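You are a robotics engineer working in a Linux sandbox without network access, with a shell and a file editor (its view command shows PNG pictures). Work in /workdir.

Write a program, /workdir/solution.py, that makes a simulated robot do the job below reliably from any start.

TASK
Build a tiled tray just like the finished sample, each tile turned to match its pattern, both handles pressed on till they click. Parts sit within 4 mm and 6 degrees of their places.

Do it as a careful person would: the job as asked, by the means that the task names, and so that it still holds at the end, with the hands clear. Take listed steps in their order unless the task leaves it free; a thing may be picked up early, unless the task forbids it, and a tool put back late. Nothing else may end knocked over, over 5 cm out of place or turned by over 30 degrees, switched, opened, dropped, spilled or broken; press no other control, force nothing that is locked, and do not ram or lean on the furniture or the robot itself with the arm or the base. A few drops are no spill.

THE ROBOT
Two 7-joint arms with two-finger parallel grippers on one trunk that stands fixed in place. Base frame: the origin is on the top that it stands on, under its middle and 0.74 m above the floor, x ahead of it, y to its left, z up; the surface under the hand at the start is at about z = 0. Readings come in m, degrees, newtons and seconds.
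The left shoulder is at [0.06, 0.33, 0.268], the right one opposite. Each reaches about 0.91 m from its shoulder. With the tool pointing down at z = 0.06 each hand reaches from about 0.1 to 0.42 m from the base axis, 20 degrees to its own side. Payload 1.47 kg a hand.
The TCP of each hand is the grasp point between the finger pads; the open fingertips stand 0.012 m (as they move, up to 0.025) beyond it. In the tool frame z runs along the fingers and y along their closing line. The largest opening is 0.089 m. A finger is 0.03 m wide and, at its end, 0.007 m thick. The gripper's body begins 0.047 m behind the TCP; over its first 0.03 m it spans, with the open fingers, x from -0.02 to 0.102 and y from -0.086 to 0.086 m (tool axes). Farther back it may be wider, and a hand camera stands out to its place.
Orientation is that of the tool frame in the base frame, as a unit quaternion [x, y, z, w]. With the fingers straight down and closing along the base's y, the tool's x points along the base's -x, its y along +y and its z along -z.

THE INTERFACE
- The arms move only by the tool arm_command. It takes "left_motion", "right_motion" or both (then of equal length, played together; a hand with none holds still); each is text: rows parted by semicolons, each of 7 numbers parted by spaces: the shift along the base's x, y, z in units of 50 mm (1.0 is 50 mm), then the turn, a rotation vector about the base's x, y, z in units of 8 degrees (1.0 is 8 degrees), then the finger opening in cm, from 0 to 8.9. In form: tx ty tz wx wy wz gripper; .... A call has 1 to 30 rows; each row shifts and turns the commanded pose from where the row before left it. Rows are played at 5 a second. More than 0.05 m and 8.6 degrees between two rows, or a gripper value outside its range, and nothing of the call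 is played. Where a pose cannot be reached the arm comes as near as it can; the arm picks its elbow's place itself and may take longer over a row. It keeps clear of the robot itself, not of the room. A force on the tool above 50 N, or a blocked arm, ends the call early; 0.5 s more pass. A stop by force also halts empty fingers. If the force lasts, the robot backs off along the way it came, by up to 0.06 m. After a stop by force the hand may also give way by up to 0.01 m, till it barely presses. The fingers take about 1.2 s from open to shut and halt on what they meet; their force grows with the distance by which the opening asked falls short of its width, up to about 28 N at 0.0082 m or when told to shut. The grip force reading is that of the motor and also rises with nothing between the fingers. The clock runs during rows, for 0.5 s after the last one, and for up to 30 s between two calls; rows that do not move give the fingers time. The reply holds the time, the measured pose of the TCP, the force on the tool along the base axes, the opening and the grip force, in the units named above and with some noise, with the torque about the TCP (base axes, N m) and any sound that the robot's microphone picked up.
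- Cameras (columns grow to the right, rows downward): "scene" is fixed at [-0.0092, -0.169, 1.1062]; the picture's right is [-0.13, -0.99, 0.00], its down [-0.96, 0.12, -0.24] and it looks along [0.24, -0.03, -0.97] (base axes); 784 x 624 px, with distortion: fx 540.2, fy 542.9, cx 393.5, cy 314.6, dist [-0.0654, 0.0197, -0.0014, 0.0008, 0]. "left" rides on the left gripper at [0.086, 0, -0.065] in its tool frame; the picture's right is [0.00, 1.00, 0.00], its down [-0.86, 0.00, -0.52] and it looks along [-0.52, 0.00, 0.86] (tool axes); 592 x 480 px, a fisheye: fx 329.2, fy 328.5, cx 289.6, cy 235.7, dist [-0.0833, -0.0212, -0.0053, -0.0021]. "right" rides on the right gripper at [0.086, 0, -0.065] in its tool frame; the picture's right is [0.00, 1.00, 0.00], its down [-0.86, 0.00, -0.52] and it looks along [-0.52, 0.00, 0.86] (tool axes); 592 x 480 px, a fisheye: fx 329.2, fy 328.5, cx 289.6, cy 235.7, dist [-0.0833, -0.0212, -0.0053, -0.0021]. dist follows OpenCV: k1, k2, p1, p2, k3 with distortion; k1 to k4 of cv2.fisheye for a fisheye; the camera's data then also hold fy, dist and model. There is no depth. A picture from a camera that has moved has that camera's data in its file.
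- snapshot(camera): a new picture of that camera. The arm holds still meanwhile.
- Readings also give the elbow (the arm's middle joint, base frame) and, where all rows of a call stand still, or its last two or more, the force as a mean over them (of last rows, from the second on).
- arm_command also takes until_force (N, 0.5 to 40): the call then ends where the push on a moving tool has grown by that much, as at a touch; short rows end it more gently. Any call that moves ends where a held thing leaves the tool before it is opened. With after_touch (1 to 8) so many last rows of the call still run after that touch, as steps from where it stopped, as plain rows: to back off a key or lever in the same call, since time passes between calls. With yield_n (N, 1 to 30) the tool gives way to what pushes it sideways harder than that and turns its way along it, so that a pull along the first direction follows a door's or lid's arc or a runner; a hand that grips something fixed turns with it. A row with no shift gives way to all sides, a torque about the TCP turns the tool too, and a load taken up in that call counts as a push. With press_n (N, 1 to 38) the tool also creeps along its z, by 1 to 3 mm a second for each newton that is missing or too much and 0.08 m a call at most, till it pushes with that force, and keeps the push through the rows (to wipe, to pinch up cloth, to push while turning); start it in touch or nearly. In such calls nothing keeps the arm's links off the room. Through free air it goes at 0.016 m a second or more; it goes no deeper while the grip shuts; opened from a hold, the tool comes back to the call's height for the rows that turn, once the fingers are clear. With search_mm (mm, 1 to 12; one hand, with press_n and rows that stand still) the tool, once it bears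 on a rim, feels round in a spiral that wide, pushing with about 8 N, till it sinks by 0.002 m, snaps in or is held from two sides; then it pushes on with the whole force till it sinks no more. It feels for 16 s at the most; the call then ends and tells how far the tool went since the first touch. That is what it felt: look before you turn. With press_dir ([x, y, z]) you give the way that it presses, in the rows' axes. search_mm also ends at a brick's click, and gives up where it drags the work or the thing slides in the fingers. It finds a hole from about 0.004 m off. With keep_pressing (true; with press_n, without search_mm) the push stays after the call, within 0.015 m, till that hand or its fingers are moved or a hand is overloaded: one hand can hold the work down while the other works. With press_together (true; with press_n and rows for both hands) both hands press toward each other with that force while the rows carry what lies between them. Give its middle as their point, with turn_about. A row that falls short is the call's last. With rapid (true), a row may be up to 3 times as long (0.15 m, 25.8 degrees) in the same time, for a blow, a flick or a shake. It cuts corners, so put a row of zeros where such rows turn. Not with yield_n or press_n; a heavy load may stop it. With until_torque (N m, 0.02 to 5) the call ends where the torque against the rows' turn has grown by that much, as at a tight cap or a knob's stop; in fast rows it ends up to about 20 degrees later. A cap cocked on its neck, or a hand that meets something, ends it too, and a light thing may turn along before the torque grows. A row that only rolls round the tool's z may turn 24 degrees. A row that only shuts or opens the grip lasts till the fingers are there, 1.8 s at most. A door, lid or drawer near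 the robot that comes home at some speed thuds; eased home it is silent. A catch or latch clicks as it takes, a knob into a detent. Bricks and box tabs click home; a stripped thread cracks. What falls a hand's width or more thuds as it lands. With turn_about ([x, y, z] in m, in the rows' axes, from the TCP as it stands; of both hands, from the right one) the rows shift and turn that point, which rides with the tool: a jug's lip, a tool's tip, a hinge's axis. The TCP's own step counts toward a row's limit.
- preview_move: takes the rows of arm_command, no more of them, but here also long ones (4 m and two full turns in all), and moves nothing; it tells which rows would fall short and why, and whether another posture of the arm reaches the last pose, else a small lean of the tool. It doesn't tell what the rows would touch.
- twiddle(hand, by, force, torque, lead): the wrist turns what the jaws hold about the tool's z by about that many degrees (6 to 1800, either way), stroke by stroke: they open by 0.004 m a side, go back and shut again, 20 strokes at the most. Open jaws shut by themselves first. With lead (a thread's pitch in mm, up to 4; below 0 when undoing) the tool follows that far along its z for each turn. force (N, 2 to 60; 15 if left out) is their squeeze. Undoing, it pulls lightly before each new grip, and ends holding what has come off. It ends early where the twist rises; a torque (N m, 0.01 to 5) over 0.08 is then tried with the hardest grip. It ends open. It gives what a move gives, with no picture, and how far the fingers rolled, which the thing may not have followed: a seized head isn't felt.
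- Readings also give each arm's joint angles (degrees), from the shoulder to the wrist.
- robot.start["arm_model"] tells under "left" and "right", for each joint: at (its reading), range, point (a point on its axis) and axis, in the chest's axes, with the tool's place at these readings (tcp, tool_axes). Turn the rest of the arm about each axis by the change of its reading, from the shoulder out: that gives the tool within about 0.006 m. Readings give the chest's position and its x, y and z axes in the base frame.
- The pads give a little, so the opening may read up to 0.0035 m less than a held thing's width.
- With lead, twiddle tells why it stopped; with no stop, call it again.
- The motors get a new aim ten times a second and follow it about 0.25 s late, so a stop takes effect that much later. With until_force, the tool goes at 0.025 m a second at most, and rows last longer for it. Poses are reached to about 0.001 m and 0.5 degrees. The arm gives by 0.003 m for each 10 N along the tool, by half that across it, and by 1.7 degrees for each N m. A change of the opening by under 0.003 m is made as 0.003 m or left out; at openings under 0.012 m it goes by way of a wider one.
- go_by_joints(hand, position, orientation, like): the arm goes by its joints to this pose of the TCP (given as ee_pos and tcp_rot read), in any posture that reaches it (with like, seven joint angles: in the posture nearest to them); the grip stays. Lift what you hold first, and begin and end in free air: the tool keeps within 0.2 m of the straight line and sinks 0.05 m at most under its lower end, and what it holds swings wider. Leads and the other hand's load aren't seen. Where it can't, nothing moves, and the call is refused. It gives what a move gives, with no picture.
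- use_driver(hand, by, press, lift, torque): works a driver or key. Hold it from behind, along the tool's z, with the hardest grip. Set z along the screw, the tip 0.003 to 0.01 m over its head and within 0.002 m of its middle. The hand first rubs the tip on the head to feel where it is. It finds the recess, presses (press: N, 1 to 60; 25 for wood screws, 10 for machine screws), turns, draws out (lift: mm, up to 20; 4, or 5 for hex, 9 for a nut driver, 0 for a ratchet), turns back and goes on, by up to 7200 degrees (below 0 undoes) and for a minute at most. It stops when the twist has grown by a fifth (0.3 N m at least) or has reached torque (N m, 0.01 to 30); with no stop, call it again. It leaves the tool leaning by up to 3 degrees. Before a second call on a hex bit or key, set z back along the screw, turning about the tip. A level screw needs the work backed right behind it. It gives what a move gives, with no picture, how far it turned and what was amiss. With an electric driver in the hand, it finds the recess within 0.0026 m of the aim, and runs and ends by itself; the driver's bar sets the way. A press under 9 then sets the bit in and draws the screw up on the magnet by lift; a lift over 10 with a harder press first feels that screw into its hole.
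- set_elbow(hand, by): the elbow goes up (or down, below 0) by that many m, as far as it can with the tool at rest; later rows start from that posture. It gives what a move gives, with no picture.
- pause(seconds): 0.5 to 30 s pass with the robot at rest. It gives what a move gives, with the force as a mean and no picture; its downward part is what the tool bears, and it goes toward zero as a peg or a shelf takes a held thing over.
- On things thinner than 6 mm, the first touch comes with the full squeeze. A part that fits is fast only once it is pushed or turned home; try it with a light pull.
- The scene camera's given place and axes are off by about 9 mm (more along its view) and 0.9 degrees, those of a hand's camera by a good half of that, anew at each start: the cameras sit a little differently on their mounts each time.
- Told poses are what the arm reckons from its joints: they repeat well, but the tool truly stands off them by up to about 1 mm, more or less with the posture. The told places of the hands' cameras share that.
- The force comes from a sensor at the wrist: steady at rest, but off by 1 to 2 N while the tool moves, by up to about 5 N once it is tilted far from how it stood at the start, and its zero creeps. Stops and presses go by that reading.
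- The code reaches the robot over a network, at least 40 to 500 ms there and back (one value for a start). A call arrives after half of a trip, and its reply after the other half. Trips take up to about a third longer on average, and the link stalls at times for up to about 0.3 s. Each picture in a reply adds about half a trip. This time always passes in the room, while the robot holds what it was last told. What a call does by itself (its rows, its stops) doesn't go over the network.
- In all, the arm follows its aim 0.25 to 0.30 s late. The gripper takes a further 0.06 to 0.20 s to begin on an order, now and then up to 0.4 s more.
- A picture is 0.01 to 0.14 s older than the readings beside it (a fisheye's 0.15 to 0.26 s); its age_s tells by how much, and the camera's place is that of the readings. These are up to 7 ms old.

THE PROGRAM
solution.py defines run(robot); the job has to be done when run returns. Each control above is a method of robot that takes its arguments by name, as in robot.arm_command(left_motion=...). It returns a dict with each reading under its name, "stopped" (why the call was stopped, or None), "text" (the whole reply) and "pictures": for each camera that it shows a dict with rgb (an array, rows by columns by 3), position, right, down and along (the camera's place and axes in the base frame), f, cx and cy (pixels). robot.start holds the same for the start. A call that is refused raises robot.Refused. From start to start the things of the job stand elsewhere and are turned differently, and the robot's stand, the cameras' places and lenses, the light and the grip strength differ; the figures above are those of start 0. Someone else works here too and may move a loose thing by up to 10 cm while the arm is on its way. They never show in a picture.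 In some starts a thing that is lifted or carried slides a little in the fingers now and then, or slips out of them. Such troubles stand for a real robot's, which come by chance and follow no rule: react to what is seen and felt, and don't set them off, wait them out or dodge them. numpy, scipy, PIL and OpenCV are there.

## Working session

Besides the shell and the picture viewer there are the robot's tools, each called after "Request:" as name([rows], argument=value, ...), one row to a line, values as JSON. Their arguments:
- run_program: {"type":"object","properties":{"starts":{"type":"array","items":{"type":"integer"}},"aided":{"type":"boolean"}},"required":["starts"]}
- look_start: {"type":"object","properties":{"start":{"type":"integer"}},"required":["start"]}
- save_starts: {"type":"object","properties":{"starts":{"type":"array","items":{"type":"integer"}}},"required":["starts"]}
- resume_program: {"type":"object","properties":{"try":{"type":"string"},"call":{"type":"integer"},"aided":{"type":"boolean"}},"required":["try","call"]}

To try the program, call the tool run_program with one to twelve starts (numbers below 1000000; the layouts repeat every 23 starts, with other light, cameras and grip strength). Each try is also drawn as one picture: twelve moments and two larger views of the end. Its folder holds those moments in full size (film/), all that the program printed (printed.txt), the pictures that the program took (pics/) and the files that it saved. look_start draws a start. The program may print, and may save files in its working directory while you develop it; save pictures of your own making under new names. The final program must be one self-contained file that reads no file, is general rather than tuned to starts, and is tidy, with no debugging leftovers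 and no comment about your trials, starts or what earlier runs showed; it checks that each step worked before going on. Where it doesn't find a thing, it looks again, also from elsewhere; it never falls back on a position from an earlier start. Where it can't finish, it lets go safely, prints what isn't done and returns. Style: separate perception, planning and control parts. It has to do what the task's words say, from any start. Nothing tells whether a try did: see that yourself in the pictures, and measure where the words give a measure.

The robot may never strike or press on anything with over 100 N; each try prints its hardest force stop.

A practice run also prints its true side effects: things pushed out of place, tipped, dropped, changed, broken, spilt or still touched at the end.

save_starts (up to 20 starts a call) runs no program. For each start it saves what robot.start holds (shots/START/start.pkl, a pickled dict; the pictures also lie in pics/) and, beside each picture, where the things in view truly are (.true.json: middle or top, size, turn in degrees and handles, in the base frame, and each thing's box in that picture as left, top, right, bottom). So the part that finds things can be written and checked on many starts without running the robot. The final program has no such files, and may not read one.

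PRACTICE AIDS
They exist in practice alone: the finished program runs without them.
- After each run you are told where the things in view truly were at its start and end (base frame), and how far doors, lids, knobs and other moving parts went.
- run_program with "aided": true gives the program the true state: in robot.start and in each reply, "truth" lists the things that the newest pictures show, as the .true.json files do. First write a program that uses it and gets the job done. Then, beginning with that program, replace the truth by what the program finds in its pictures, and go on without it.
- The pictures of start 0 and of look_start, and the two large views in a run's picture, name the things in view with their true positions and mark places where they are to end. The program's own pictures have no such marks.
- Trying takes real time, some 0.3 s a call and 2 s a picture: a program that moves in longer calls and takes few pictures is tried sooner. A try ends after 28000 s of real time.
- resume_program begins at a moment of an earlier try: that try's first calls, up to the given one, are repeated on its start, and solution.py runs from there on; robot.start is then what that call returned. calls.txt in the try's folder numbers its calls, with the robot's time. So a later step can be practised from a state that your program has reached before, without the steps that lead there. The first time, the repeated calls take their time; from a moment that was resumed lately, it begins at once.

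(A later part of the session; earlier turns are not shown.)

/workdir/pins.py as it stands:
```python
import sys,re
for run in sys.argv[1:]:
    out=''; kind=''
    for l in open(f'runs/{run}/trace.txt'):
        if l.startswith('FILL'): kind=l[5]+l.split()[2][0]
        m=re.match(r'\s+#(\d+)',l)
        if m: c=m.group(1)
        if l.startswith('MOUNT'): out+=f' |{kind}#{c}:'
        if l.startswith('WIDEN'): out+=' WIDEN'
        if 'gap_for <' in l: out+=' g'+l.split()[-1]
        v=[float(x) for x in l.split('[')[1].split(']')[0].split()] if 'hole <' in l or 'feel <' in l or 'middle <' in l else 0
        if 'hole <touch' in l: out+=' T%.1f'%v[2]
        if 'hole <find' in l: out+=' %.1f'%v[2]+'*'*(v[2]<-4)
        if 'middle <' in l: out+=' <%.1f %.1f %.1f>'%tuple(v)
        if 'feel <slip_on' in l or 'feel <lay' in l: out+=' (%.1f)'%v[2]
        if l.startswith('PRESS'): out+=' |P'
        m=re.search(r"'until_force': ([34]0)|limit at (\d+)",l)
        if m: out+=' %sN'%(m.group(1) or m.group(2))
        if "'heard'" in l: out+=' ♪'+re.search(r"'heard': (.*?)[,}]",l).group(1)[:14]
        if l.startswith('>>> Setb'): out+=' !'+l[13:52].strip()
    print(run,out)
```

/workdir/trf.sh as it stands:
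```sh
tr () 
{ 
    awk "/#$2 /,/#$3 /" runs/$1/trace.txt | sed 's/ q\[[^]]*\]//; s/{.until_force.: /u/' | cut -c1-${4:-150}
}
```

Request:
run_program(starts=[14,17,32,42,24,25,26,27,28,29,33,43])

```text
start 14: the program ran to its end; ended at 1043 s after 484 calls; force stops 0; side effects: none; picture: runs/018_start14/film.png
truly, at the start (base frame, m): tray bottom middle [0.321, -0.205, 0.02], turned -7.0 degrees; corner tile middle [0.285, 0.048, 0.013], turned -87.0 degrees; border tile middle [0.2, 0.048, 0.013], turned -4.0 degrees; border tile middle [0.457, 0.05, 0.013], turned 177.0 degrees; corner tile middle [0.455, 0.135, 0.013], turned -2.0 degrees; border tile middle [0.37, 0.135, 0.013], turned -91.0 degrees; flower tile middle [0.285, -0.039, 0.013], turned 0.0 degrees; flower tile middle [0.37, 0.048, 0.013], turned 3.0 degrees; border tile middle [0.2, 0.135, 0.013], turned -92.0 degrees; corner tile middle [0.285, 0.135, 0.013], turned 1.0 degrees; border tile middle [0.2, -0.039, 0.013], turned 93.0 degrees; border tile middle [0.448, -0.035, 0.013], turned -179.0 degrees; corner tile middle [0.37, -0.043, 0.013], turned 7.0 degrees; long rail middle [0.294, -0.348, 0.01], turned 6.0 degrees; short rail middle [0.17, -0.51, 0.01], turned -152.0 degrees; long rail middle [0.271, -0.412, 0.01], turned 7.0 degrees
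truly, at the end (base frame, m): tray bottom middle [0.622, -0.671, 0.02], turned 48.0 degrees; corner tile middle [0.285, 0.048, 0.013], turned -87.0 degrees; border tile middle [0.2, 0.048, 0.013], turned -4.0 degrees; border tile middle [0.457, 0.05, 0.013], turned 177.0 degrees; corner tile middle [0.455, 0.135, 0.013], turned -2.0 degrees; border tile middle [0.37, 0.135, 0.013], turned -91.0 degrees; flower tile middle [0.285, -0.039, 0.013], turned 0.0 degrees; flower tile middle [0.37, 0.048, 0.013], turned 3.0 degrees; border tile middle [0.2, 0.135, 0.013], turned -92.0 degrees; corner tile middle [0.285, 0.135, 0.013], turned 1.0 degrees; border tile middle [0.2, -0.039, 0.013], turned 93.0 degrees; border tile middle [0.448, -0.035, 0.013], turned -179.0 degrees; corner tile middle [0.37, -0.043, 0.013], turned 7.0 degrees; long rail middle [0.684, -0.728, 0.018], turned 47.0 degrees; short rail middle [0.17, -0.51, 0.01], turned -152.0 degrees; long rail middle [0.425, -0.265, 0.01], turned 100.0 degrees
#89 Setback: a long rail is no longer where it was
#183 Setback: the long rail does not go down on its pins
#254 Setback: could not find: tray bottom
#310 Setback: the tray cannot be slid to a roomier place
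#335 Setback: the tray cannot be slid to a roomier place
#356 Setback: the tray cannot be slid to a roomier place
#377 Setback: the tray cannot be slid to a roomier place
#398 Setback: the tray cannot be slid to a roomier place
#419 Setback: the tray cannot be slid to a roomier place
#440 Setback: the tray cannot be slid to a roomier place
#461 Setback: the tray cannot be slid to a roomier place
#482 Setback: the tray cannot be slid to a roomier place
#484 Not done: a long rail is not mounted
Not done: a corner tile is not mounted
Not done: a border tile is not mounted
Not done: a border tile is not mounted
Not done: a corner tile is not mounted
Not done: a corner tile is not mounted
Not done: a border tile is not mounted
Not done: a border tile is not mounted
Not done: a corner tile is not mounted
Not done: a border tile is not mounted
Not done: a flower tile is not mounted
Not done: a flower tile is not mounted
Not done: a border tile is not mounted
Not done: a short rail is not mounted
Not done: a short rail is not mounted
Not done: a handle is not mounted
Not done: a handle is not mounted
#484 cpu 509 pics 171

start 17: the program ran to its end; ended at 2017 s after 885 calls; force stops 0; side effects: none; picture: runs/018_start17/film.png
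truly, at the start (base frame, m): tray bottom middle [0.31, -0.201, 0.02], turned 172.0 degrees; corner tile middle [0.285, 0.05, 0.013], turned -85.0 degrees; border tile middle [0.203, 0.044, 0.013], turned -8.0 degrees; border tile middle [0.459, 0.048, 0.013], turned -178.0 degrees; corner tile middle [0.455, 0.135, 0.013], turned -2.0 degrees; border tile middle [0.364, 0.134, 0.013], turned -89.0 degrees; flower tile middle [0.285, -0.039, 0.013], turned 0.0 degrees; flower tile middle [0.366, 0.047, 0.013], turned 4.0 degrees; border tile middle [0.2, 0.135, 0.013], turned -93.0 degrees; corner tile middle [0.284, 0.134, 0.013], turned 4.0 degrees; border tile middle [0.2, -0.039, 0.013], turned 93.0 degrees; border tile middle [0.455, -0.039, 0.013], turned -177.0 degrees; corner tile middle [0.37, -0.039, 0.013], turned 3.0 degrees; long rail middle [0.379, -0.356, 0.01], turned -4.0 degrees; short rail middle [0.265, -0.551, 0.01], turned -19.0 degrees; long rail middle [0.21, -0.442, 0.01], turned -23.0 degrees
truly, at the end (base frame, m): tray bottom middle [0.347, -0.233, 0.02], turned 119.0 degrees; corner tile middle [0.266, -0.192, 0.013], turned 28.0 degrees; border tile middle [0.38, -0.186, 0.013], turned -61.0 degrees; border tile middle [0.404, -0.23, 0.013], turned -61.0 degrees; corner tile middle [0.356, -0.142, 0.013], turned -61.0 degrees; border tile middle [0.31, -0.166, 0.013], turned 29.0 degrees; flower tile middle [0.335, -0.21, 0.013], turned -61.0 degrees; flower tile middle [0.358, -0.254, 0.013], turned 119.0 degrees; border tile middle [0.382, -0.298, 0.013], turned -151.0 degrees; corner tile middle [0.428, -0.273, 0.013], turned -151.0 degrees; border tile middle [0.314, -0.28, 0.013], turned 118.0 degrees; border tile middle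 [0.29, -0.236, 0.013], turned 118.0 degrees; corner tile middle [0.338, -0.323, 0.013], turned 118.0 degrees; long rail middle [0.273, -0.273, 0.018], turned -61.0 degrees; short rail middle [0.295, -0.136, 0.018], turned 28.0 degrees; long rail middle [0.422, -0.192, 0.018], turned 119.0 degrees
#40 Setback: a long rail is not in the right hand
#258 Setback: a corner tile is not in the right hand
#370 Setback: a flower tile is not in the right hand
#605 Setback: the short rail does not find its pin
#680 Setback: the right hand does not get to where it should
#682 Setback: a short rail is not in the right hand
#707 Setback: the place of a short rail cannot be reached
#729 Setback: the place of a short rail cannot be reached
#751 Setback: the place of a short rail cannot be reached
#773 Setback: the place of a short rail cannot be reached
#795 Setback: the place of a short rail cannot be reached
#817 Setback: the place of a short rail cannot be reached
#839 Setback: the place of a short rail cannot be reached
#861 Setback: the place of a short rail cannot be reached
#883 Setback: the place of a short rail cannot be reached
#885 Not done: a short rail is not mounted
Not done: a handle is not mounted
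Not done: a handle is not mounted
#885 cpu 457 pics 231

start 32: the program ran to its end; ended at 1618 s after 900 calls; force stops 2, the hardest at 53 N; side effects: none; picture: runs/018_start32/film.png
truly, at the start (base frame, m): tray bottom middle [0.32, -0.028, 0.02], turned -108.0 degrees; corner tile middle [0.285, 0.248, 0.013], turned -87.0 degrees; border tile middle [0.2, 0.243, 0.013], turned -8.0 degrees; border tile middle [0.461, 0.247, 0.013], turned -172.0 degrees; corner tile middle [0.455, 0.328, 0.013], turned -1.0 degrees; border tile middle [0.37, 0.335, 0.013], turned -91.0 degrees; flower tile middle [0.285, 0.162, 0.013], turned 2.0 degrees; flower tile middle [0.37, 0.248, 0.013], turned 3.0 degrees; border tile middle [0.198, 0.337, 0.013], turned -94.0 degrees; corner tile middle [0.287, 0.337, 0.013], turned 0.0 degrees; border tile middle [0.205, 0.16, 0.013], turned 88.0 degrees; border tile middle [0.452, 0.163, 0.013], turned -178.0 degrees; corner tile middle [0.37, 0.161, 0.013], turned 3.0 degrees; long rail middle [0.327, -0.211, 0.01], turned -3.0 degrees; short rail middle [0.51, -0.324, 0.01], turned -171.0 degrees; long rail middle [0.363, -0.266, 0.01], turned 177.0 degrees
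truly, at the end (base frame, m): tray bottom middle [0.323, -0.027, 0.02], turned -108.0 degrees; corner tile middle [0.297, 0.061, 0.013], turned -18.0 degrees; border tile middle [0.3, -0.098, 0.013], turned 162.0 degrees; border tile middle [0.281, 0.014, 0.013], turned 72.0 degrees; corner tile middle [0.349, -0.113, 0.013], turned 162.0 degrees; border tile middle [0.364, -0.066, 0.013], turned -108.0 degrees; flower tile middle [0.331, -0.003, 0.013], turned -108.0 degrees; flower tile middle [0.314, -0.05, 0.013], turned 72.0 degrees; border tile middle [0.346, 0.045, 0.013], turned -18.0 degrees; corner tile middle [0.395, 0.03, 0.013], turned -108.0 degrees; border tile middle [0.38, -0.018, 0.013], turned -108.0 degrees; border tile middle [0.266, -0.034, 0.013], turned 72.0 degrees; corner tile middle [0.25, -0.082, 0.013], turned 72.0 degrees; long rail middle [0.242, 0.0, 0.018], turned -108.0 degrees; short rail middle [0.357, 0.078, 0.018], turned 162.0 degrees; long rail middle [0.403, -0.052, 0.018], turned -108.0 degrees
#501 Setback: the handle does not find its pin
#636 Setback: the handle does not find its pin
#719 Setback: the handle does not find its pin
#790 Setback: the right hand does not get to where it should
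#826 Setback: the right hand does not get to where it should
#873 Setback: a handle does not click on
#900 Not done: a handle has not clicked on
#900 cpu 184 pics 175

start 42: the program ran to its end; ended at 2171 s after 1165 calls; force stops 0; side effects: none; picture: runs/018_start42/film.png
truly, at the start (base frame, m): tray bottom middle [0.295, -0.083, 0.02], turned 79.0 degrees; corner tile middle [0.285, 0.248, 0.013], turned -87.0 degrees; border tile middle [0.2, 0.248, 0.013], turned -4.0 degrees; border tile middle [0.464, 0.244, 0.013], turned -175.0 degrees; corner tile middle [0.455, 0.335, 0.013], turned -2.0 degrees; border tile middle [0.37, 0.335, 0.013], turned -91.0 degrees; flower tile middle [0.286, 0.158, 0.013], turned 2.0 degrees; flower tile middle [0.37, 0.248, 0.013], turned 3.0 degrees; border tile middle [0.205, 0.338, 0.013], turned -99.0 degrees; corner tile middle [0.285, 0.335, 0.013], turned 1.0 degrees; border tile middle [0.202, 0.158, 0.013], turned 88.0 degrees; border tile middle [0.455, 0.161, 0.013], turned -177.0 degrees; corner tile middle [0.37, 0.161, 0.013], turned 3.0 degrees; long rail middle [0.113, 0.013, 0.01], turned 86.0 degrees; short rail middle [0.23, -0.282, 0.01], turned 0.0 degrees; long rail middle [0.484, -0.167, 0.01], turned 99.0 degrees
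truly, at the end (base frame, m): tray bottom middle [0.329, -0.052, 0.02], turned 79.0 degrees; corner tile middle [0.293, 0.033, 0.013], turned -11.0 degrees; border tile middle [0.314, -0.123, 0.013], turned 169.0 degrees; border tile middle [0.283, -0.016, 0.013], turned 79.0 degrees; corner tile middle [0.365, -0.134, 0.013], turned 169.0 degrees; border tile middle [0.375, -0.085, 0.013], turned -101.0 degrees; flower tile middle [0.335, -0.025, 0.013], turned -101.0 degrees; flower tile middle [0.324, -0.074, 0.013], turned 79.0 degrees; border tile middle [0.343, 0.024, 0.013], turned -11.0 degrees; corner tile middle [0.394, 0.013, 0.013], turned -101.0 degrees; border tile middle [0.384, -0.036, 0.013], turned -101.0 degrees; border tile middle [0.273, -0.065, 0.013], turned 79.0 degrees; corner tile middle [0.263, -0.114, 0.013], turned 79.0 degrees; long rail middle [0.412, -0.068, 0.018], turned 79.0 degrees; short rail middle [0.308, -0.159, 0.018], turned -11.0 degrees; long rail middle [0.245, -0.035, 0.018], turned -101.0 degrees
#256 Setback: the border tile cannot be brought to its place
#291 Setback: a border tile is not in the left hand
#594 Setback: the right hand does not get to where it should
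#673 Setback: the handle does not find its pin
#767 Setback: the right hand does not get to where it should
#913 Setback: the handle does not find its pin
#987 Setback: the right hand does not get to where it should
#1064 Setback: the right hand does not get to where it should
#1103 Setback: the right hand does not get to where it should
#1136 Setback: the right hand does not get to where it should
#1165 Not done: a handle has not clicked on
#1165 cpu 265 pics 224

start 24: the program ran to its end; ended at 1463 s after 732 calls; force stops 0; side effects: none; picture: runs/018_start24/film.png
truly, at the start (base frame, m): tray bottom middle [0.355, -0.088, 0.02], turned -154.0 degrees; corner tile middle [0.285, 0.248, 0.013], turned -87.0 degrees; border tile middle [0.201, 0.243, 0.013], turned 1.0 degrees; border tile middle [0.455, 0.252, 0.013], turned 178.0 degrees; corner tile middle [0.45, 0.333, 0.013], turned -1.0 degrees; border tile middle [0.37, 0.335, 0.013], turned -91.0 degrees; flower tile middle [0.285, 0.161, 0.013], turned 0.0 degrees; flower tile middle [0.366, 0.254, 0.013], turned 3.0 degrees; border tile middle [0.203, 0.34, 0.013], turned -90.0 degrees; corner tile middle [0.291, 0.335, 0.013], turned -1.0 degrees; border tile middle [0.201, 0.16, 0.013], turned 103.0 degrees; border tile middle [0.455, 0.161, 0.013], turned -177.0 degrees; corner tile middle [0.363, 0.157, 0.013], turned -3.0 degrees; long rail middle [0.357, -0.344, 0.01], turned -1.0 degrees; short rail middle [0.217, -0.427, 0.01], turned 1.0 degrees; long rail middle [0.261, -0.266, 0.01], turned 0.0 degrees
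truly, at the end (base frame, m): tray bottom middle [0.312, -0.073, 0.02], turned -137.0 degrees; corner tile middle [0.331, 0.016, 0.013], turned -47.0 degrees; border tile middle [0.26, -0.125, 0.013], turned 133.0 degrees; border tile middle [0.295, -0.019, 0.013], turned 43.0 degrees; corner tile middle [0.294, -0.162, 0.013], turned 133.0 degrees; border tile middle [0.33, -0.127, 0.013], turned -137.0 degrees; flower tile middle [0.332, -0.056, 0.013], turned -137.0 degrees; flower tile middle [0.296, -0.091, 0.013], turned 43.0 degrees; border tile middle [0.368, -0.021, 0.013], turned -47.0 degrees; corner tile middle [0.403, -0.059, 0.013], turned -137.0 degrees; border tile middle [0.367, -0.093, 0.013], turned -137.0 degrees; border tile middle [0.259, -0.053, 0.013], turned 43.0 degrees; corner tile middle [0.222, -0.087, 0.013], turned 43.0 degrees; long rail middle [0.254, -0.011, 0.018], turned 43.0 degrees; short rail middle [0.233, -0.149, 0.018], turned 133.0 degrees; long rail middle [0.37, -0.135, 0.018], turned -137.0 degrees
#37 Setback: a long rail is no longer where it was
#631 Setback: the right hand does not get to where it should
#670 Setback: the right hand does not get to where it should
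#703 Setback: the right hand does not get to where it should
#732 Not done: a handle has not clicked on
#732 cpu 161 pics 150

start 25: the program ran to its end; ended at 4032 s after 1500 calls; force stops 0; side effects: none; picture: runs/018_start25/film.png
truly, at the start (base frame, m): tray bottom middle [0.355, -0.062, 0.02], turned -162.0 degrees; corner tile middle [0.285, 0.248, 0.013], turned -87.0 degrees; border tile middle [0.2, 0.248, 0.013], turned -4.0 degrees; border tile middle [0.464, 0.243, 0.013], turned 177.0 degrees; corner tile middle [0.459, 0.333, 0.013], turned -5.0 degrees; border tile middle [0.37, 0.335, 0.013], turned -91.0 degrees; flower tile middle [0.285, 0.161, 0.013], turned 0.0 degrees; flower tile middle [0.37, 0.248, 0.013], turned 3.0 degrees; border tile middle [0.203, 0.342, 0.013], turned -94.0 degrees; corner tile middle [0.285, 0.335, 0.013], turned 1.0 degrees; border tile middle [0.197, 0.164, 0.013], turned 97.0 degrees; border tile middle [0.454, 0.16, 0.013], turned -171.0 degrees; corner tile middle [0.37, 0.161, 0.013], turned 3.0 degrees; long rail middle [0.334, -0.242, 0.01], turned -2.0 degrees; short rail middle [0.317, -0.328, 0.01], turned -2.0 degrees; long rail middle [0.365, -0.288, 0.01], turned 1.0 degrees
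truly, at the end (base frame, m): tray bottom middle [0.326, -0.03, 0.02], turned -170.0 degrees; corner tile middle [0.412, 0.037, 0.013], turned -80.0 degrees; border tile middle [0.231, -0.047, 0.013], turned 99.0 degrees; border tile middle [0.303, -0.086, 0.013], turned -170.0 degrees; corner tile middle [0.24, -0.097, 0.013], turned 99.0 degrees; border tile middle [0.349, 0.027, 0.013], turned 10.0 degrees; flower tile middle [0.358, -0.025, 0.013], turned -170.0 degrees; flower tile middle [0.294, -0.036, 0.013], turned 10.0 degrees; border tile middle [0.421, -0.015, 0.013], turned -81.0 degrees; corner tile middle [0.43, -0.065, 0.013], turned -170.0 degrees; border tile middle [0.366, -0.076, 0.013], turned -170.0 degrees; border tile middle [0.286, 0.016, 0.013], turned 10.0 degrees; corner tile middle [0.223, 0.005, 0.013], turned 9.0 degrees; long rail middle [0.311, 0.054, 0.018], turned 10.0 degrees; short rail middle [0.317, -0.328, 0.01], turned -2.0 degrees; long rail middle [0.34, -0.114, 0.018], turned 10.0 degrees
#147 Setback: the corner tile does not sit in the fingers as it should
#187 Setback: the corner tile does not sit in the fingers as it should
#264 Setback: a corner tile is not in the left hand
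#348 Setback: a corner tile is not in the left hand
#400 Setback: a corner tile is not in the left hand
#433 Setback: a corner tile is not in the left hand
#483 Setback: the corner tile does not sit in the fingers as it should
#595 Setback: a border tile is not in the left hand
#643 Setback: a corner tile is not in the left hand
#693 Setback: the corner tile does not sit in the fingers as it should
#732 Setback: the corner tile does not sit in the fingers as it should
#790 Setback: the corner tile does not sit in the fingers as it should
#861 Setback: the border tile does not sit in the fingers as it should
#950 Setback: the border tile cannot be brought to its place
#1043 Setback: the flower tile does not sit in the fingers as it should
#1082 Setback: the flower tile does not sit in the fingers as it should
#1129 Setback: the flower tile does not sit in the fingers as it should
#1210 Setback: the fingers met something on their way down
#1274 Setback: could not find: handle
#1329 Setback: the fingers met something on their way down
#1388 Setback: the fingers met something on their way down
#1500 ^^^^^^^^^^^^^^^^^^^^^^^^^^^^^^^^^^^^^^^^^^^^^^^^^^^
  File "solution.py", line 1626, in travel_to
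    while route and hand.go(route[0]):
                    ~~~~~~~^^^^^^^^^^
  File "solution.py", line 1508, in go
    reply = self.robot.go_by_joints(hand=self.side, position=goal[:3, 3].tolist(), like=(posture / DEG).tolist(),
                                    orientation=Rotation.from_matrix(goal[:3, :3]).as_quat().tolist())
  File "solution.py", line 2341, in call
    if len(s.log) > MAX_CALLS: raise KeyboardInterrupt
                               ^^^^^^^^^^^^^^^^^^^^^^^
KeyboardInterrupt

#1500 cpu 2238 pics 495

start 26: the program ran to its end; ended at 1329 s after 707 calls; force stops 0; side effects: none; picture: runs/018_start26/film.png
truly, at the start (base frame, m): tray bottom middle [0.248, -0.037, 0.02], turned -101.0 degrees; corner tile middle [0.285, 0.248, 0.013], turned -87.0 degrees; border tile middle [0.195, 0.25, 0.013], turned 3.0 degrees; border tile middle [0.459, 0.252, 0.013], turned -178.0 degrees; corner tile middle [0.457, 0.329, 0.013], turned 0.0 degrees; border tile middle [0.37, 0.335, 0.013], turned -91.0 degrees; flower tile middle [0.286, 0.165, 0.013], turned 3.0 degrees; flower tile middle [0.37, 0.248, 0.013], turned 3.0 degrees; border tile middle [0.2, 0.331, 0.013], turned -85.0 degrees; corner tile middle [0.285, 0.335, 0.013], turned 1.0 degrees; border tile middle [0.194, 0.156, 0.013], turned 96.0 degrees; border tile middle [0.455, 0.161, 0.013], turned -177.0 degrees; corner tile middle [0.37, 0.161, 0.013], turned 3.0 degrees; long rail middle [0.286, -0.215, 0.01], turned -5.0 degrees; short rail middle [0.275, -0.326, 0.01], turned 1.0 degrees; long rail middle [0.345, -0.276, 0.01], turned -8.0 degrees
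truly, at the end (base frame, m): tray bottom middle [0.287, -0.023, 0.02], turned -100.0 degrees; corner tile middle [0.325, -0.104, 0.013], turned 170.0 degrees; border tile middle [0.275, -0.095, 0.013], turned 170.0 degrees; border tile middle [0.334, -0.055, 0.013], turned -100.0 degrees; corner tile middle [0.25, 0.061, 0.013], turned -10.0 degrees; border tile middle [0.241, 0.011, 0.013], turned 80.0 degrees; flower tile middle [0.291, 0.003, 0.013], turned -100.0 degrees; flower tile middle [0.283, -0.046, 0.013], turned 80.0 degrees; border tile middle [0.3, 0.053, 0.013], turned -10.0 degrees; corner tile middle [0.352, 0.044, 0.013], turned -100.0 degrees; border tile middle [0.343, -0.006, 0.013], turned -100.0 degrees; border tile middle [0.232, -0.038, 0.013], turned 80.0 degrees; corner tile middle [0.225, -0.087, 0.013], turned 80.0 degrees; long rail middle [0.204, -0.008, 0.018], turned 80.0 degrees; short rail middle [0.306, 0.085, 0.018], turned 170.0 degrees; long rail middle [0.371, -0.037, 0.018], turned 80.0 degrees
#236 Setback: a corner tile is not in the left hand
#514 Setback: a handle is not in the right hand
#608 Setback: the right hand does not get to where it should
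#647 Setback: the right hand does not get to where it should
#680 Setback: the right hand does not get to where it should
#707 Not done: a handle has not clicked on
#707 cpu 177 pics 162

start 27: the program ran to its end; ended at 1952 s after 1027 calls; force stops 0; side effects: none; picture: runs/018_start27/film.png
truly, at the start (base frame, m): tray bottom middle [0.311, -0.029, 0.02], turned -160.0 degrees; corner tile middle [0.285, 0.298, 0.013], turned -87.0 degrees; border tile middle [0.21, 0.302, 0.013], turned -6.0 degrees; border tile middle [0.455, 0.298, 0.013], turned -180.0 degrees; corner tile middle [0.461, 0.382, 0.013], turned -11.0 degrees; border tile middle [0.37, 0.385, 0.013], turned -91.0 degrees; flower tile middle [0.286, 0.217, 0.013], turned 0.0 degrees; flower tile middle [0.371, 0.301, 0.013], turned 4.0 degrees; border tile middle [0.202, 0.392, 0.013], turned -92.0 degrees; corner tile middle [0.285, 0.385, 0.013], turned 1.0 degrees; border tile middle [0.194, 0.211, 0.013], turned 97.0 degrees; border tile middle [0.461, 0.207, 0.013], turned -174.0 degrees; corner tile middle [0.367, 0.211, 0.013], turned 2.0 degrees; long rail middle [0.32, -0.18, 0.01], turned 0.0 degrees; short rail middle [0.291, -0.292, 0.01], turned -3.0 degrees; long rail middle [0.309, -0.234, 0.01], turned 7.0 degrees
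truly, at the end (base frame, m): tray bottom middle [0.318, 0.004, 0.02], turned -169.0 degrees; corner tile middle [0.255, -0.059, 0.013], turned 101.0 degrees; border tile middle [0.246, -0.009, 0.013], turned 101.0 degrees; border tile middle [0.304, -0.051, 0.013], turned -169.0 degrees; corner tile middle [0.236, 0.041, 0.013], turned 11.0 degrees; border tile middle [0.334, 0.06, 0.013], turned 11.0 degrees; flower tile middle [0.344, 0.009, 0.013], turned -169.0 degrees; flower tile middle [0.295, 0.0, 0.013], turned 11.0 degrees; border tile middle [0.393, 0.018, 0.013], turned -79.0 degrees; corner tile middle [0.403, -0.033, 0.013], turned -169.0 degrees; border tile middle [0.354, -0.042, 0.013], turned -169.0 degrees; border tile middle [0.285, 0.051, 0.013], turned 11.0 degrees; corner tile middle [0.384, 0.068, 0.013], turned -79.0 degrees; long rail middle [0.303, 0.088, 0.018], turned 11.0 degrees; short rail middle [0.21, -0.016, 0.018], turned 101.0 degrees; long rail middle [0.334, -0.079, 0.018], turned -169.0 degrees
#121 Setback: the long rail does not find its pin
#201 Setback: the long rail does not find its pin
#281 Setback: the long rail does not find its pin
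#490 Setback: a corner tile is not in the left hand
#757 Setback: no hand can take a handle
#778 Setback: no hand can take a handle
#798 Setback: no hand can take a handle
#818 Setback: no hand can take a handle
#838 Setback: no hand can take a handle
#858 Setback: no hand can take a handle
#878 Setback: no hand can take a handle
#898 Setback: no hand can take a handle
#918 Setback: no hand can take a handle
#938 Setback: no hand can take a handle
#1027 The tray is finished.
#1027 cpu 393 pics 252

start 28: the program ran to its end; ended at 2805 s after 1500 calls; force stops 0; side effects: none; picture: runs/018_start28/film.png
truly, at the start (base frame, m): tray bottom middle [0.351, -0.254, 0.02], turned 4.0 degrees; corner tile middle [0.285, 0.048, 0.013], turned -87.0 degrees; border tile middle [0.2, 0.048, 0.013], turned -4.0 degrees; border tile middle [0.463, 0.047, 0.013], turned -179.0 degrees; corner tile middle [0.455, 0.135, 0.013], turned -2.0 degrees; border tile middle [0.37, 0.135, 0.013], turned -91.0 degrees; flower tile middle [0.285, -0.039, 0.013], turned 0.0 degrees; flower tile middle [0.37, 0.042, 0.013], turned 4.0 degrees; border tile middle [0.208, 0.133, 0.013], turned -92.0 degrees; corner tile middle [0.289, 0.134, 0.013], turned 3.0 degrees; border tile middle [0.198, -0.033, 0.013], turned 97.0 degrees; border tile middle [0.462, -0.04, 0.013], turned 179.0 degrees; corner tile middle [0.37, -0.039, 0.013], turned 3.0 degrees; long rail middle [0.271, -0.423, 0.01], turned 5.0 degrees; short rail middle [0.46, -0.506, 0.01], turned -174.0 degrees; long rail middle [0.139, -0.502, 0.01], turned 3.0 degrees
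truly, at the end (base frame, m): tray bottom middle [0.369, -0.344, 0.02], turned 82.0 degrees; corner tile middle [0.308, -0.41, 0.013], turned 82.0 degrees; border tile middle [0.379, -0.27, 0.013], turned -8.0 degrees; border tile middle [0.417, -0.376, 0.013], turned -98.0 degrees; corner tile middle [0.43, -0.277, 0.013], turned -98.0 degrees; border tile middle [0.359, -0.418, 0.013], turned 172.0 degrees; flower tile middle [0.366, -0.369, 0.013], turned 82.0 degrees; flower tile middle [0.373, -0.319, 0.013], turned -98.0 degrees; border tile middle [0.423, -0.326, 0.013], turned -98.0 degrees; corner tile middle [0.409, -0.425, 0.013], turned 172.0 degrees; border tile middle [0.315, -0.361, 0.013], turned 82.0 degrees; border tile middle [0.322, -0.311, 0.013], turned 82.0 degrees; corner tile middle [0.328, -0.262, 0.013], turned -8.0 degrees; long rail middle [0.453, -0.356, 0.018], turned -98.0 degrees; short rail middle [0.384, -0.236, 0.018], turned -8.0 degrees; long rail middle [0.284, -0.333, 0.018], turned -98.0 degrees
#42 Setback: a long rail is not in the right hand
#215 Setback: a corner tile is not in the right hand
#392 Setback: a border tile is not in the right hand
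#637 Setback: no clear way for the right arm
#740 Setback: the handle does not find its pin
#817 Setback: the handle does not find its pin
#900 Setback: the handle does not sit in the fingers as it should
#935 Setback: the handle does not sit in the fingers as it should
#937 Setback: a handle is not in the right hand
#969 Setback: the handle does not sit in the fingers as it should
#1052 Setback: the right hand does not get to where it should
#1130 Setback: the right hand does not get to where it should
#1207 Setback: the handle does not find its pin
#1291 Setback: the right hand does not get to where it should
#1325 Setback: a handle is not in the right hand
#1418 Setback: the right hand does not get to where it should
#1495 Setback: the handle does not find its pin
#1500 ^^^^^^^^^^^^^^^^^^^^^^^^^^^^^^^^^^^^^
  File "solution.py", line 1538, in move
    if self.play(goals, step) or gap_between(self.tool, goals[-1])[0] > 3 * MM:
       ~~~~~~~~~^^^^^^^^^^^^^
  File "solution.py", line 1529, in play
    stopped = self._take_in(self.robot.arm_command(**{f"{self.side}_motion": motion}, **options), some)
                            ~~~~~~~~~~~~~~~~~~~~~~^^^^^^^^^^^^^^^^^^^^^^^^^^^^^^^^^^^^^^^^^^^^^^
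  File "solution.py", line 2341, in call
    if len(s.log) > MAX_CALLS: raise KeyboardInterrupt
                               ^^^^^^^^^^^^^^^^^^^^^^^
KeyboardInterrupt

#1500 cpu 406 pics 285

start 29: the program ran to its end; ended at 2369 s after 1390 calls; force stops 0; side effects: none; picture: runs/018_start29/film.png
truly, at the start (base frame, m): tray bottom middle [0.265, -0.338, 0.02], turned -78.0 degrees; corner tile middle [0.285, -0.052, 0.013], turned -87.0 degrees; border tile middle [0.204, -0.049, 0.013], turned 1.0 degrees; border tile middle [0.464, -0.046, 0.013], turned -175.0 degrees; corner tile middle [0.458, 0.034, 0.013], turned 0.0 degrees; border tile middle [0.37, 0.035, 0.013], turned -91.0 degrees; flower tile middle [0.285, -0.139, 0.013], turned 0.0 degrees; flower tile middle [0.37, -0.052, 0.013], turned 3.0 degrees; border tile middle [0.209, 0.033, 0.013], turned -94.0 degrees; corner tile middle [0.288, 0.034, 0.013], turned 6.0 degrees; border tile middle [0.2, -0.139, 0.013], turned 93.0 degrees; border tile middle [0.451, -0.142, 0.013], turned -173.0 degrees; corner tile middle [0.37, -0.139, 0.013], turned 3.0 degrees; long rail middle [0.255, -0.537, 0.01], turned 0.0 degrees; short rail middle [0.302, -0.643, 0.01], turned 0.0 degrees; long rail middle [0.312, -0.578, 0.01], turned -2.0 degrees
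truly, at the end (base frame, m): tray bottom middle [0.35, -0.443, 0.02], turned -105.0 degrees; corner tile middle [0.32, -0.357, 0.013], turned -16.0 degrees; border tile middle [0.392, -0.48, 0.013], turned -106.0 degrees; border tile middle [0.306, -0.405, 0.013], turned 74.0 degrees; corner tile middle [0.42, -0.384, 0.013], turned -106.0 degrees; border tile middle [0.37, -0.369, 0.013], turned -15.0 degrees; flower tile middle [0.344, -0.466, 0.013], turned 75.0 degrees; flower tile middle [0.357, -0.417, 0.013], turned -105.0 degrees; border tile middle [0.33, -0.514, 0.013], turned 165.0 degrees; corner tile middle [0.38, -0.528, 0.013], turned 164.0 degrees; border tile middle [0.406, -0.432, 0.013], turned -106.0 degrees; border tile middle [0.293, -0.454, 0.013], turned 75.0 degrees; corner tile middle [0.28, -0.502, 0.013], turned 75.0 degrees; long rail middle [0.432, -0.465, 0.018], turned 75.0 degrees; short rail middle [0.379, -0.337, 0.018], turned 165.0 degrees; long rail middle [0.268, -0.42, 0.018], turned -105.0 degrees
#396 Setback: the short rail does not find its pin
#474 Setback: the right hand does not get to where it should
#650 Setback: the short rail does not find its pin
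#774 Setback: the handle does not find its pin
#851 Setback: the handle does not find its pin
#928 Setback: the handle does not find its pin
#1005 Setback: the handle does not find its pin
#1082 Setback: the handle does not find its pin
#1234 Setback: the handle does not find its pin
#1312 Setback: the right hand does not get to where it should
#1390 The tray is finished.
#1390 cpu 269 pics 232

start 33: the program ran to its end; ended at 1921 s after 950 calls; force stops 1, the hardest at 52 N; side effects: none; picture: runs/018_start33/film.png
truly, at the start (base frame, m): tray bottom middle [0.37, -0.492, 0.02], turned -137.0 degrees; corner tile middle [0.285, -0.152, 0.013], turned -87.0 degrees; border tile middle [0.209, -0.145, 0.013], turned -6.0 degrees; border tile middle [0.459, -0.154, 0.013], turned -173.0 degrees; corner tile middle [0.455, -0.065, 0.013], turned -2.0 degrees; border tile middle [0.372, -0.068, 0.013], turned -94.0 degrees; flower tile middle [0.285, -0.239, 0.013], turned 0.0 degrees; flower tile middle [0.37, -0.148, 0.013], turned 4.0 degrees; border tile middle [0.202, -0.064, 0.013], turned -95.0 degrees; corner tile middle [0.287, -0.064, 0.013], turned -1.0 degrees; border tile middle [0.2, -0.239, 0.013], turned 93.0 degrees; border tile middle [0.45, -0.241, 0.013], turned 177.0 degrees; corner tile middle [0.37, -0.239, 0.013], turned 3.0 degrees; long rail middle [0.122, -0.568, 0.01], turned -79.0 degrees; short rail middle [0.291, -0.723, 0.01], turned 177.0 degrees; long rail middle [0.344, -0.673, 0.01], turned -3.0 degrees
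truly, at the end (base frame, m): tray bottom middle [0.315, -0.516, 0.02], turned -137.0 degrees; corner tile middle [0.335, -0.428, 0.013], turned -47.0 degrees; border tile middle [0.261, -0.568, 0.013], turned 133.0 degrees; border tile middle [0.261, -0.496, 0.013], turned 43.0 degrees; corner tile middle [0.296, -0.605, 0.013], turned 133.0 degrees; border tile middle [0.333, -0.571, 0.013], turned -137.0 degrees; flower tile middle [0.334, -0.498, 0.013], turned -137.0 degrees; flower tile middle [0.298, -0.534, 0.013], turned 43.0 degrees; border tile middle [0.369, -0.537, 0.013], turned -137.0 degrees; corner tile middle [0.406, -0.503, 0.013], turned -137.0 degrees; border tile middle [0.37, -0.464, 0.013], turned -47.0 degrees; border tile middle [0.298, -0.461, 0.013], turned 43.0 degrees; corner tile middle [0.226, -0.53, 0.013], turned 43.0 degrees; long rail middle [0.373, -0.578, 0.018], turned -137.0 degrees; short rail middle [0.395, -0.441, 0.018], turned 133.0 degrees; long rail middle [0.257, -0.455, 0.018], turned 43.0 degrees
#79 Setback: a long rail is no longer where it was
#204 Setback: a corner tile is not in the right hand
#333 Setback: a flower tile is not in the right hand
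#409 Setback: could not find: corner tile
#449 Setback: the flower tile does not sit in the fingers as it should
#642 Setback: the right hand does not get to where it should
#768 Setback: the handle does not find its pin
#950 The tray is finished.
#950 cpu 452 pics 200

start 43: the program ran to its end; ended at 1270 s after 595 calls; force stops 1, the hardest at 54 N; side effects: none; picture: runs/018_start43/film.png
truly, at the start (base frame, m): tray bottom middle [0.416, -0.407, 0.02], turned -84.0 degrees; corner tile middle [0.285, -0.152, 0.013], turned -87.0 degrees; border tile middle [0.202, -0.154, 0.013], turned -9.0 degrees; border tile middle [0.455, -0.152, 0.013], turned -180.0 degrees; corner tile middle [0.455, -0.065, 0.013], turned -2.0 degrees; border tile middle [0.37, -0.065, 0.013], turned -94.0 degrees; flower tile middle [0.285, -0.239, 0.013], turned 0.0 degrees; flower tile middle [0.37, -0.152, 0.013], turned 3.0 degrees; border tile middle [0.2, -0.065, 0.013], turned -92.0 degrees; corner tile middle [0.285, -0.065, 0.013], turned 1.0 degrees; border tile middle [0.206, -0.239, 0.013], turned 88.0 degrees; border tile middle [0.455, -0.239, 0.013], turned -177.0 degrees; corner tile middle [0.37, -0.239, 0.013], turned 3.0 degrees; long rail middle [0.404, -0.628, 0.01], turned -177.0 degrees; short rail middle [0.11, -0.482, 0.01], turned 115.0 degrees; long rail middle [0.234, -0.51, 0.01], turned -103.0 degrees
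truly, at the end (base frame, m): tray bottom middle [0.365, -0.437, 0.02], turned -93.0 degrees; corner tile middle [0.318, -0.36, 0.013], turned -3.0 degrees; border tile middle [0.363, -0.512, 0.013], turned 177.0 degrees; border tile middle [0.315, -0.41, 0.013], turned 87.0 degrees; corner tile middle [0.421, -0.364, 0.013], turned -93.0 degrees; border tile middle [0.418, -0.414, 0.013], turned -93.0 degrees; flower tile middle [0.367, -0.412, 0.013], turned -93.0 degrees; flower tile middle [0.365, -0.462, 0.013], turned 87.0 degrees; border tile middle [0.416, -0.464, 0.013], turned -93.0 degrees; corner tile middle [0.413, -0.514, 0.013], turned 177.0 degrees; border tile middle [0.369, -0.362, 0.013], turned -3.0 degrees; border tile middle [0.312, -0.46, 0.013], turned 87.0 degrees; corner tile middle [0.31, -0.51, 0.013], turned 87.0 degrees; long rail middle [0.281, -0.432, 0.018], turned 87.0 degrees; short rail middle [0.359, -0.546, 0.018], turned -3.0 degrees; long rail middle [0.45, -0.441, 0.018], turned -93.0 degrees
#132 Setback: a border tile is not in the right hand
#328 Setback: the border tile cannot be brought to its place
#595 The tray is finished.
#595 cpu 144 pics 115
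```

```bash
cd /workdir; python pins.py 018_start24 018_start26 018_start43 018_start29 018_start32 | sed 's/|[cbf]t#[0-9]*: ([-0-9.]*) //g' | cut -c1-2600
```

```text
018_start24  !a long rail is no longer where it was |lr#65: T0.2 T0.9 -7.0* -6.6* <-0.8 -0.3 -0.6> (0.3) |lr#104: T0.8 T1.1 0.1 0.1 0.2 -7.5* -7.7* <0.4 0.2 0.2> (0.0) g51.1 WIDEN g53.0 g53.0 g52.1 g52.1 |sr#393: T-0.5 T-2.3 -1.1 -7.3* 2.8 -0.8 -5.3* <-0.8 -0.5 0.3> (0.2) |sr#452: T-1.1 T0.3 -7.1* -5.9* <-1.7 0.0 0.2> (0.5) |h[#498: T3.3 T-3.3 -1.9 -1.1 -1.5 -1.0 -1.1 -1.8 -1.2 -1.1 -0.1 -2.6 -0.5 -0.1 -0.2 -0.6 -0.6 -5.3* 2.9 4.1 3.2 -6.8* <-3.0 -0.8 -0.6> (1.8) |h[#585: T0.6 T-0.2 -1.9 -2.0 -1.8 -7.7* 1.1 -2.3 0.6 2.1 -5.6* <-0.4 0.5 0.1> (1.3) |P 30N !the right hand does not get to where it |P 30N ♪'snap' |P 30N !the right hand does not get to where it |P 30N !the right hand does not get to where it
018_start26  |lr#41: T0.3 T0.6 -7.2* -5.8* <-0.9 -0.1 -0.3> (0.6) |lr#80: T0.7 T1.4 -8.2* -7.2* <-0.4 -0.2 -0.3> (-0.1) !a corner tile is not in the left hand g52.0 g53.4 g53.8 g52.6 g52.6 |sr#384: T-0.5 T-0.4 -6.7* -6.7* <-0.8 -0.0 0.1> (0.0) |sr#453: T0.1 T0.7 -6.9* -5.5* <-0.7 -0.1 -0.5> (0.4) |h[#481: T0.1 T-0.1 -1.8 -6.9* -4.3* <-1.0 0.3 -0.0> (1.6) !a handle is not in the right hand |h[#572: T0.6 T-1.3 -1.8 -7.0* -1.9 -6.4* <-0.9 -0.1 -0.5> (3.3) |P 30N !the right hand does not get to where it |P 30N ♪'snap' |P 30N !the right hand does not get to where it |P 30N !the right hand does not get to where it
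018_start43  |lr#42: T0.7 T-0.6 -0.6 -0.6 -0.4 -7.9* -8.1* <-0.1 -0.6 -0.1> (0.2) |lr#87: T0.4 T-0.4 -7.8* -8.4* <0.0 -0.1 -0.2> (-0.0) !a border tile is not in the right hand g52.2 g53.0 g53.0 g51.2 WIDEN |bt#328: !the border tile cannot be brought to it g52.6 |sr#404: T1.4 T7.5 -4.3* -3.7 0.7 -0.3 -0.1 0.2 -7.4* <-0.8 0.2 0.6> (0.6) |sr#468: T0.0 T-1.5 -1.4 -0.1 -0.6 -6.5* -6.7* <-1.0 0.6 0.4> (0.1) |h[#502: T3.0 T1.8 -8.6* -1.5 0.5 -0.4 -6.7* <-0.4 -0.1 0.0> (1.4) |h[#537: T1.1 T-0.7 -7.7* -2.2 0.2 -1.2 -1.6 -1.9 -2.1 -6.5* <-1.0 -0.2 -0.3> (1.6) |P 30N 40N ♪'snap' |P 30N 40N 54N ♪'snap'
018_start29  |lr#42: T0.7 T2.0 -6.7* -5.4* <-0.5 0.1 0.4> (0.9) |lr#95: T0.9 T0.4 -1.1 -1.5 -2.0 -2.3 -7.8* -1.2 -6.4* <-1.3 -0.6 -0.9> (0.1) g52.5 g52.2 g52.4 g52.5 |sr#353: T-0.7 T-0.9 0.0 0.1 -0.3 -0.1 -0.1 -0.3 -0.0 -1.6 -0.2 -0.6 -0.3 -1.0 -0.3 -0.7 -2.0 -0.8 !the short rail does not find its pin |sr#432: T-0.3 T-0.2 -6.8* -1.1 2.0 -1.6 0.7 1.3 2.6 2.5 1.2 -3.0 -1.3 -0.7 -2.7 0.6 1.9 !the right hand does not get to where it |sr#510: T-0.5 T-0.4 -1.1 -7.8* 2.5 -1.0 -0.9 1.2 0.9 -1.5 -6.9* <-0.5 -0.1 -0.7> (13.2) (0.0) |sr#591: T-0.1 T-1.7 -0.2 -0.3 -0.1 -0.2 0.1 -0.4 -0.3 -7.7* 1.6 0.2 1.5 2.4 2.7 3.1 3.0 1.9 2.5 3.0 1.9 0.1 1.8 0.7 0.4 1.9 !the short rail does not find its pin |sr#686: T-0.0 T-0.6 -0.7 -0.8 -1.8 -3.7 -0.7 -2.2 -7.3* 2.1 -5.9* <-0.8 0.3 -0.7> (10.6) (0.0) |h[#730: T3.2 T-3.9 -0.5 -0.6 -0.4 -1.1 -1.1 -1.3 -1.4 -1.1 -1.4 -1.7 -1.7 -1.8 -2.3 -1.1 -2.3 -1.9 !the handle does not find its pin |h[#808: T2.8 T-4.0 -0.8 -1.9 -1.7 -0.7 -1.8 -1.6 -2.4 -2.1 -1.9 -1.9 -1.8 -1.9 -2.1 -2.0 -2.2 -2.1 !the handle does not find its pin |h[#885: T3.5 T-3.5 -1.4 -1.7 -2.1 -1.3 -1.9 -2.3 -1.7 -2.0 -2.0 -2.2 -2.1 -2.2 -2.2 -1.8 -2.3 -2.7 !the handle does not find its pin |h[#962: T2.1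 T-2.4 -0.5 -1.1 -1.6 -0.8 -0.8 -2.2 -1.6 -0.8 -0.8 -2.0 -1.8 -2.4 -0.7 -0.8 -1.2 -3.4 !the handle does not find its pin |h[#1039: T2.5 T-3.2 -1.1 -1.3 -1.4 -1.7 -1.9 -1.7 -1.7 -2.0 -1.8 -2.0 -2.3 -2.2 -2.6 -3.1 -3.1 -1.5 !the handle does not find its pin |h[#1116: T2.2 T-2.1 -1.1 -1.1 -1.9 -1.5 -0.2 -2.0 -1.8 -2.5 -1.4 -2.2 -6.5* -3.0 -1.1 -6.3* <-2.2 -1.0 -0.8> (2.0) |h[#1190: T0.8 T-0.5 0.0 0.2 -0.2 -0.4 -0.4 -0.5 -0.7 -0.7 -0.3 -0.8 -0.8 -0.8 -1.1 -0.9 -1.6 -2.1 !the handle does not find its pin |h[#1268: T0.5 T-0.6 -1.9 -2.0 -2.1 -2.2 -2.0 -8.3* -1.0 0.7 2.2 1.1 -3.4 -0.7 -1.3 1.9 0.9 1.0 !the right hand does not get to where it |h[#1346: T1.2 T-0.5 -2.2 -6.6* -5.1* <-0.9 0.1 1.0> (2.8) |P 30N ♪'snap' |P 30N ♪'snap'
018_start32  |lr#41: T0.8 T0.5 -7.3* -8.1* <0.3 -0.2 -0.1> (0.5) |lr#69: T0.6 T-0.5 -8.6* -6.7* <-0.4 -0.3 -0.7> (0.4) g51.9 g53.0 g53.7 g52.6 g52.6 |sr#365: T-0.0 T-1.6 -7.5* -4.4* <-0.6 0.0 0.1> (10.1) (0.8) |sr#421: T-0.1 T-0.2 -7.3* -1.3 -7.0* <-1.1 -0.1 -0.0> (11.2) (2.5) |h[#453: T0.4 T-1.8 -2.1 -8.6* 1.6 -3.4 1.4 -1.0 1.1 2.1 1.2 2.4 1.5 0.7 1.5 2.7 -1.3 -1.9 -2.3 -0.7 !the handle does not find its pin |h[#535: T2.0 T-2.1 -1.9 -7.5* -2.4 -2.0 -5.7* <-2.0 0.2 0.9> (3.2) |h[#592: T1.9 T-3.4 -0.7 -1.6 -0.6 -1.4 -1.4 -2.1 -2.3 -0.6 -1.3 -0.9 -0.8 -2.0 -0.7 -1.7 -1.1 -2.7 !the handle does not find its pin |h[#670: T1.6 T-2.0 -1.6 -1.6 -7.4* 1.9 1.2 -2.4 1.9 3.6 3.3 0.5 -1.4 -1.4 1.8 1.7 1.7 1.4 -3.5 1.4 2.2 !the handle does not find its pin |h[#753: T0.8 T-0.4 -7.7* 1.4 -2.8 -2.6 -6.7* <-1.0 0.5 1.2> (1.4) |P 30N !the right hand does not get to where it |P 30N ♪'snap' |P 30N ♪'snap' !the right hand does not get to where it |P 30N 40N 53N 40N 40N 52N !a handle does not click on
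```

```bash
cd /workdir; . trf.sh; tr 018_start24 612 632 190
```

```text
   #612 t1225 arm r p[ 229.6 -144.5   93.9] F[2.7, -0.3, -0.9] w10.6/28   
   #613 t1227 arm r p[ 230.  -144.8   92.5] F[0.7, -0.2, -0.6] w10.6/28 u2} stopped in row 4 (right hand): TOUCH 
       feel <find_pin [-2.43  1.91  4.04] [-2.37 -2.34  0.31]
       hole <find_pin 1 [-0.33 -1.02  2.1 ]
   #614 t1228 arm r p[ 229.1 -144.8   93.8] F[2.5, -0.1, -1.7] w10.6/28   
   #615 t1232 arm r p[ 231.4 -147.8   89.6] F[0.4, 1.3, -1.4] w11.0/28 u2} stopped in row 15 (right hand): TOUCH 
       feel <find_pin [-1.02 -1.14  1.14] [-0.09 -0.2   0.25]
       hole <find_pin 1 [-0.54  0.19 -5.56]
       middle <slip_on_pins [-0.41  0.45  0.05]
   #616 t1233 arm r p[ 231.8 -148.2   89.2] F[0.0, 2.1, -1.1] w11.0/28   
   #617 t1235 arm r p[ 231.8 -148.6   85.8] F[-0.1, -0.1, 0.8] w10.6/28 u2.5} stopped in row 3 (right hand): TOUCH 
       feel <slip_on_pins [-0.35 -1.41  1.34] [-0.15 -0.05  0.14]
   #618 t1236 arm r p[ 231.7 -148.6   85.7] F[-0.3, -0.1, 0.1] w17.1/0   
   #619 t1238 arm r p[ 231.3 -149.1  141.1] F[0.0, -0.2, -0.2] w17.1/0   
   #620 t1239 arm r p[ 260.4 -131.4  139.5] F[0.0, 0.0, 0.1] w17.1/0   
   #621 snap 111
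       fit_outlines <fit_tray m0.90 moved [-1.06 -1.02  1.02] 0.23
       fit_part <part_in m0.99 moved [-0.29  0.18  0.48] [-0.01 -0.05  0.13]
PRESS_HANDLE 
   #622 t1241 arm r p[ 259.9 -131.6  139.4] F[0.0, 0.0, 0.0] w0.0/22   
   #623 t1244 go_ r p[325.1 -60.8 128.6] F[-0.1, -0.2, 0.3] w0.0/22 offlike 0  
   #624 snap 112
       fit_outlines <fit_tray m0.42 moved [1.17 0.26 0.36] -0.03
   #625 t1248 go_ r p[321.1 -92.3 131.6] F[-0.1, -0.1, 0.1] w0.0/22 offlike 1  
   #626 snap 113
       fit_outlines <fit_tray m0.99 moved [0.6  0.06 0.13] -0.20
   #627 t1251 go_ r p[325.2 -60.5 128.5] F[0.2, -0.3, 0.1] w0.0/21 offlike 1  
   #628 t1253 arm r p[390.9   0.8 128.4] F[0.0, -0.2, 0.2] w0.0/21   
   #629 t1254 arm r p[391.6   0.9 107.8] F[0.4, -0.1, 0.3] w0.0/21   
   #630 t1259 arm r p[395.3   4.6  99.4] F[-0.1, -0.3, 1.4] w0.0/22 u30} stopped in row 19 (right hand): TOUCH 
   #631 t1260 arm r p[395.    4.5 107.4] F[0.1, -0.3, -0.2] w0.0/22   
>>> Setback: the right hand does not get to where it should
RECOVER 
   #632 t1262 arm r p[395.    4.5 107.3] F[0.0, -0.3, -0.2] w4.2/0   
```

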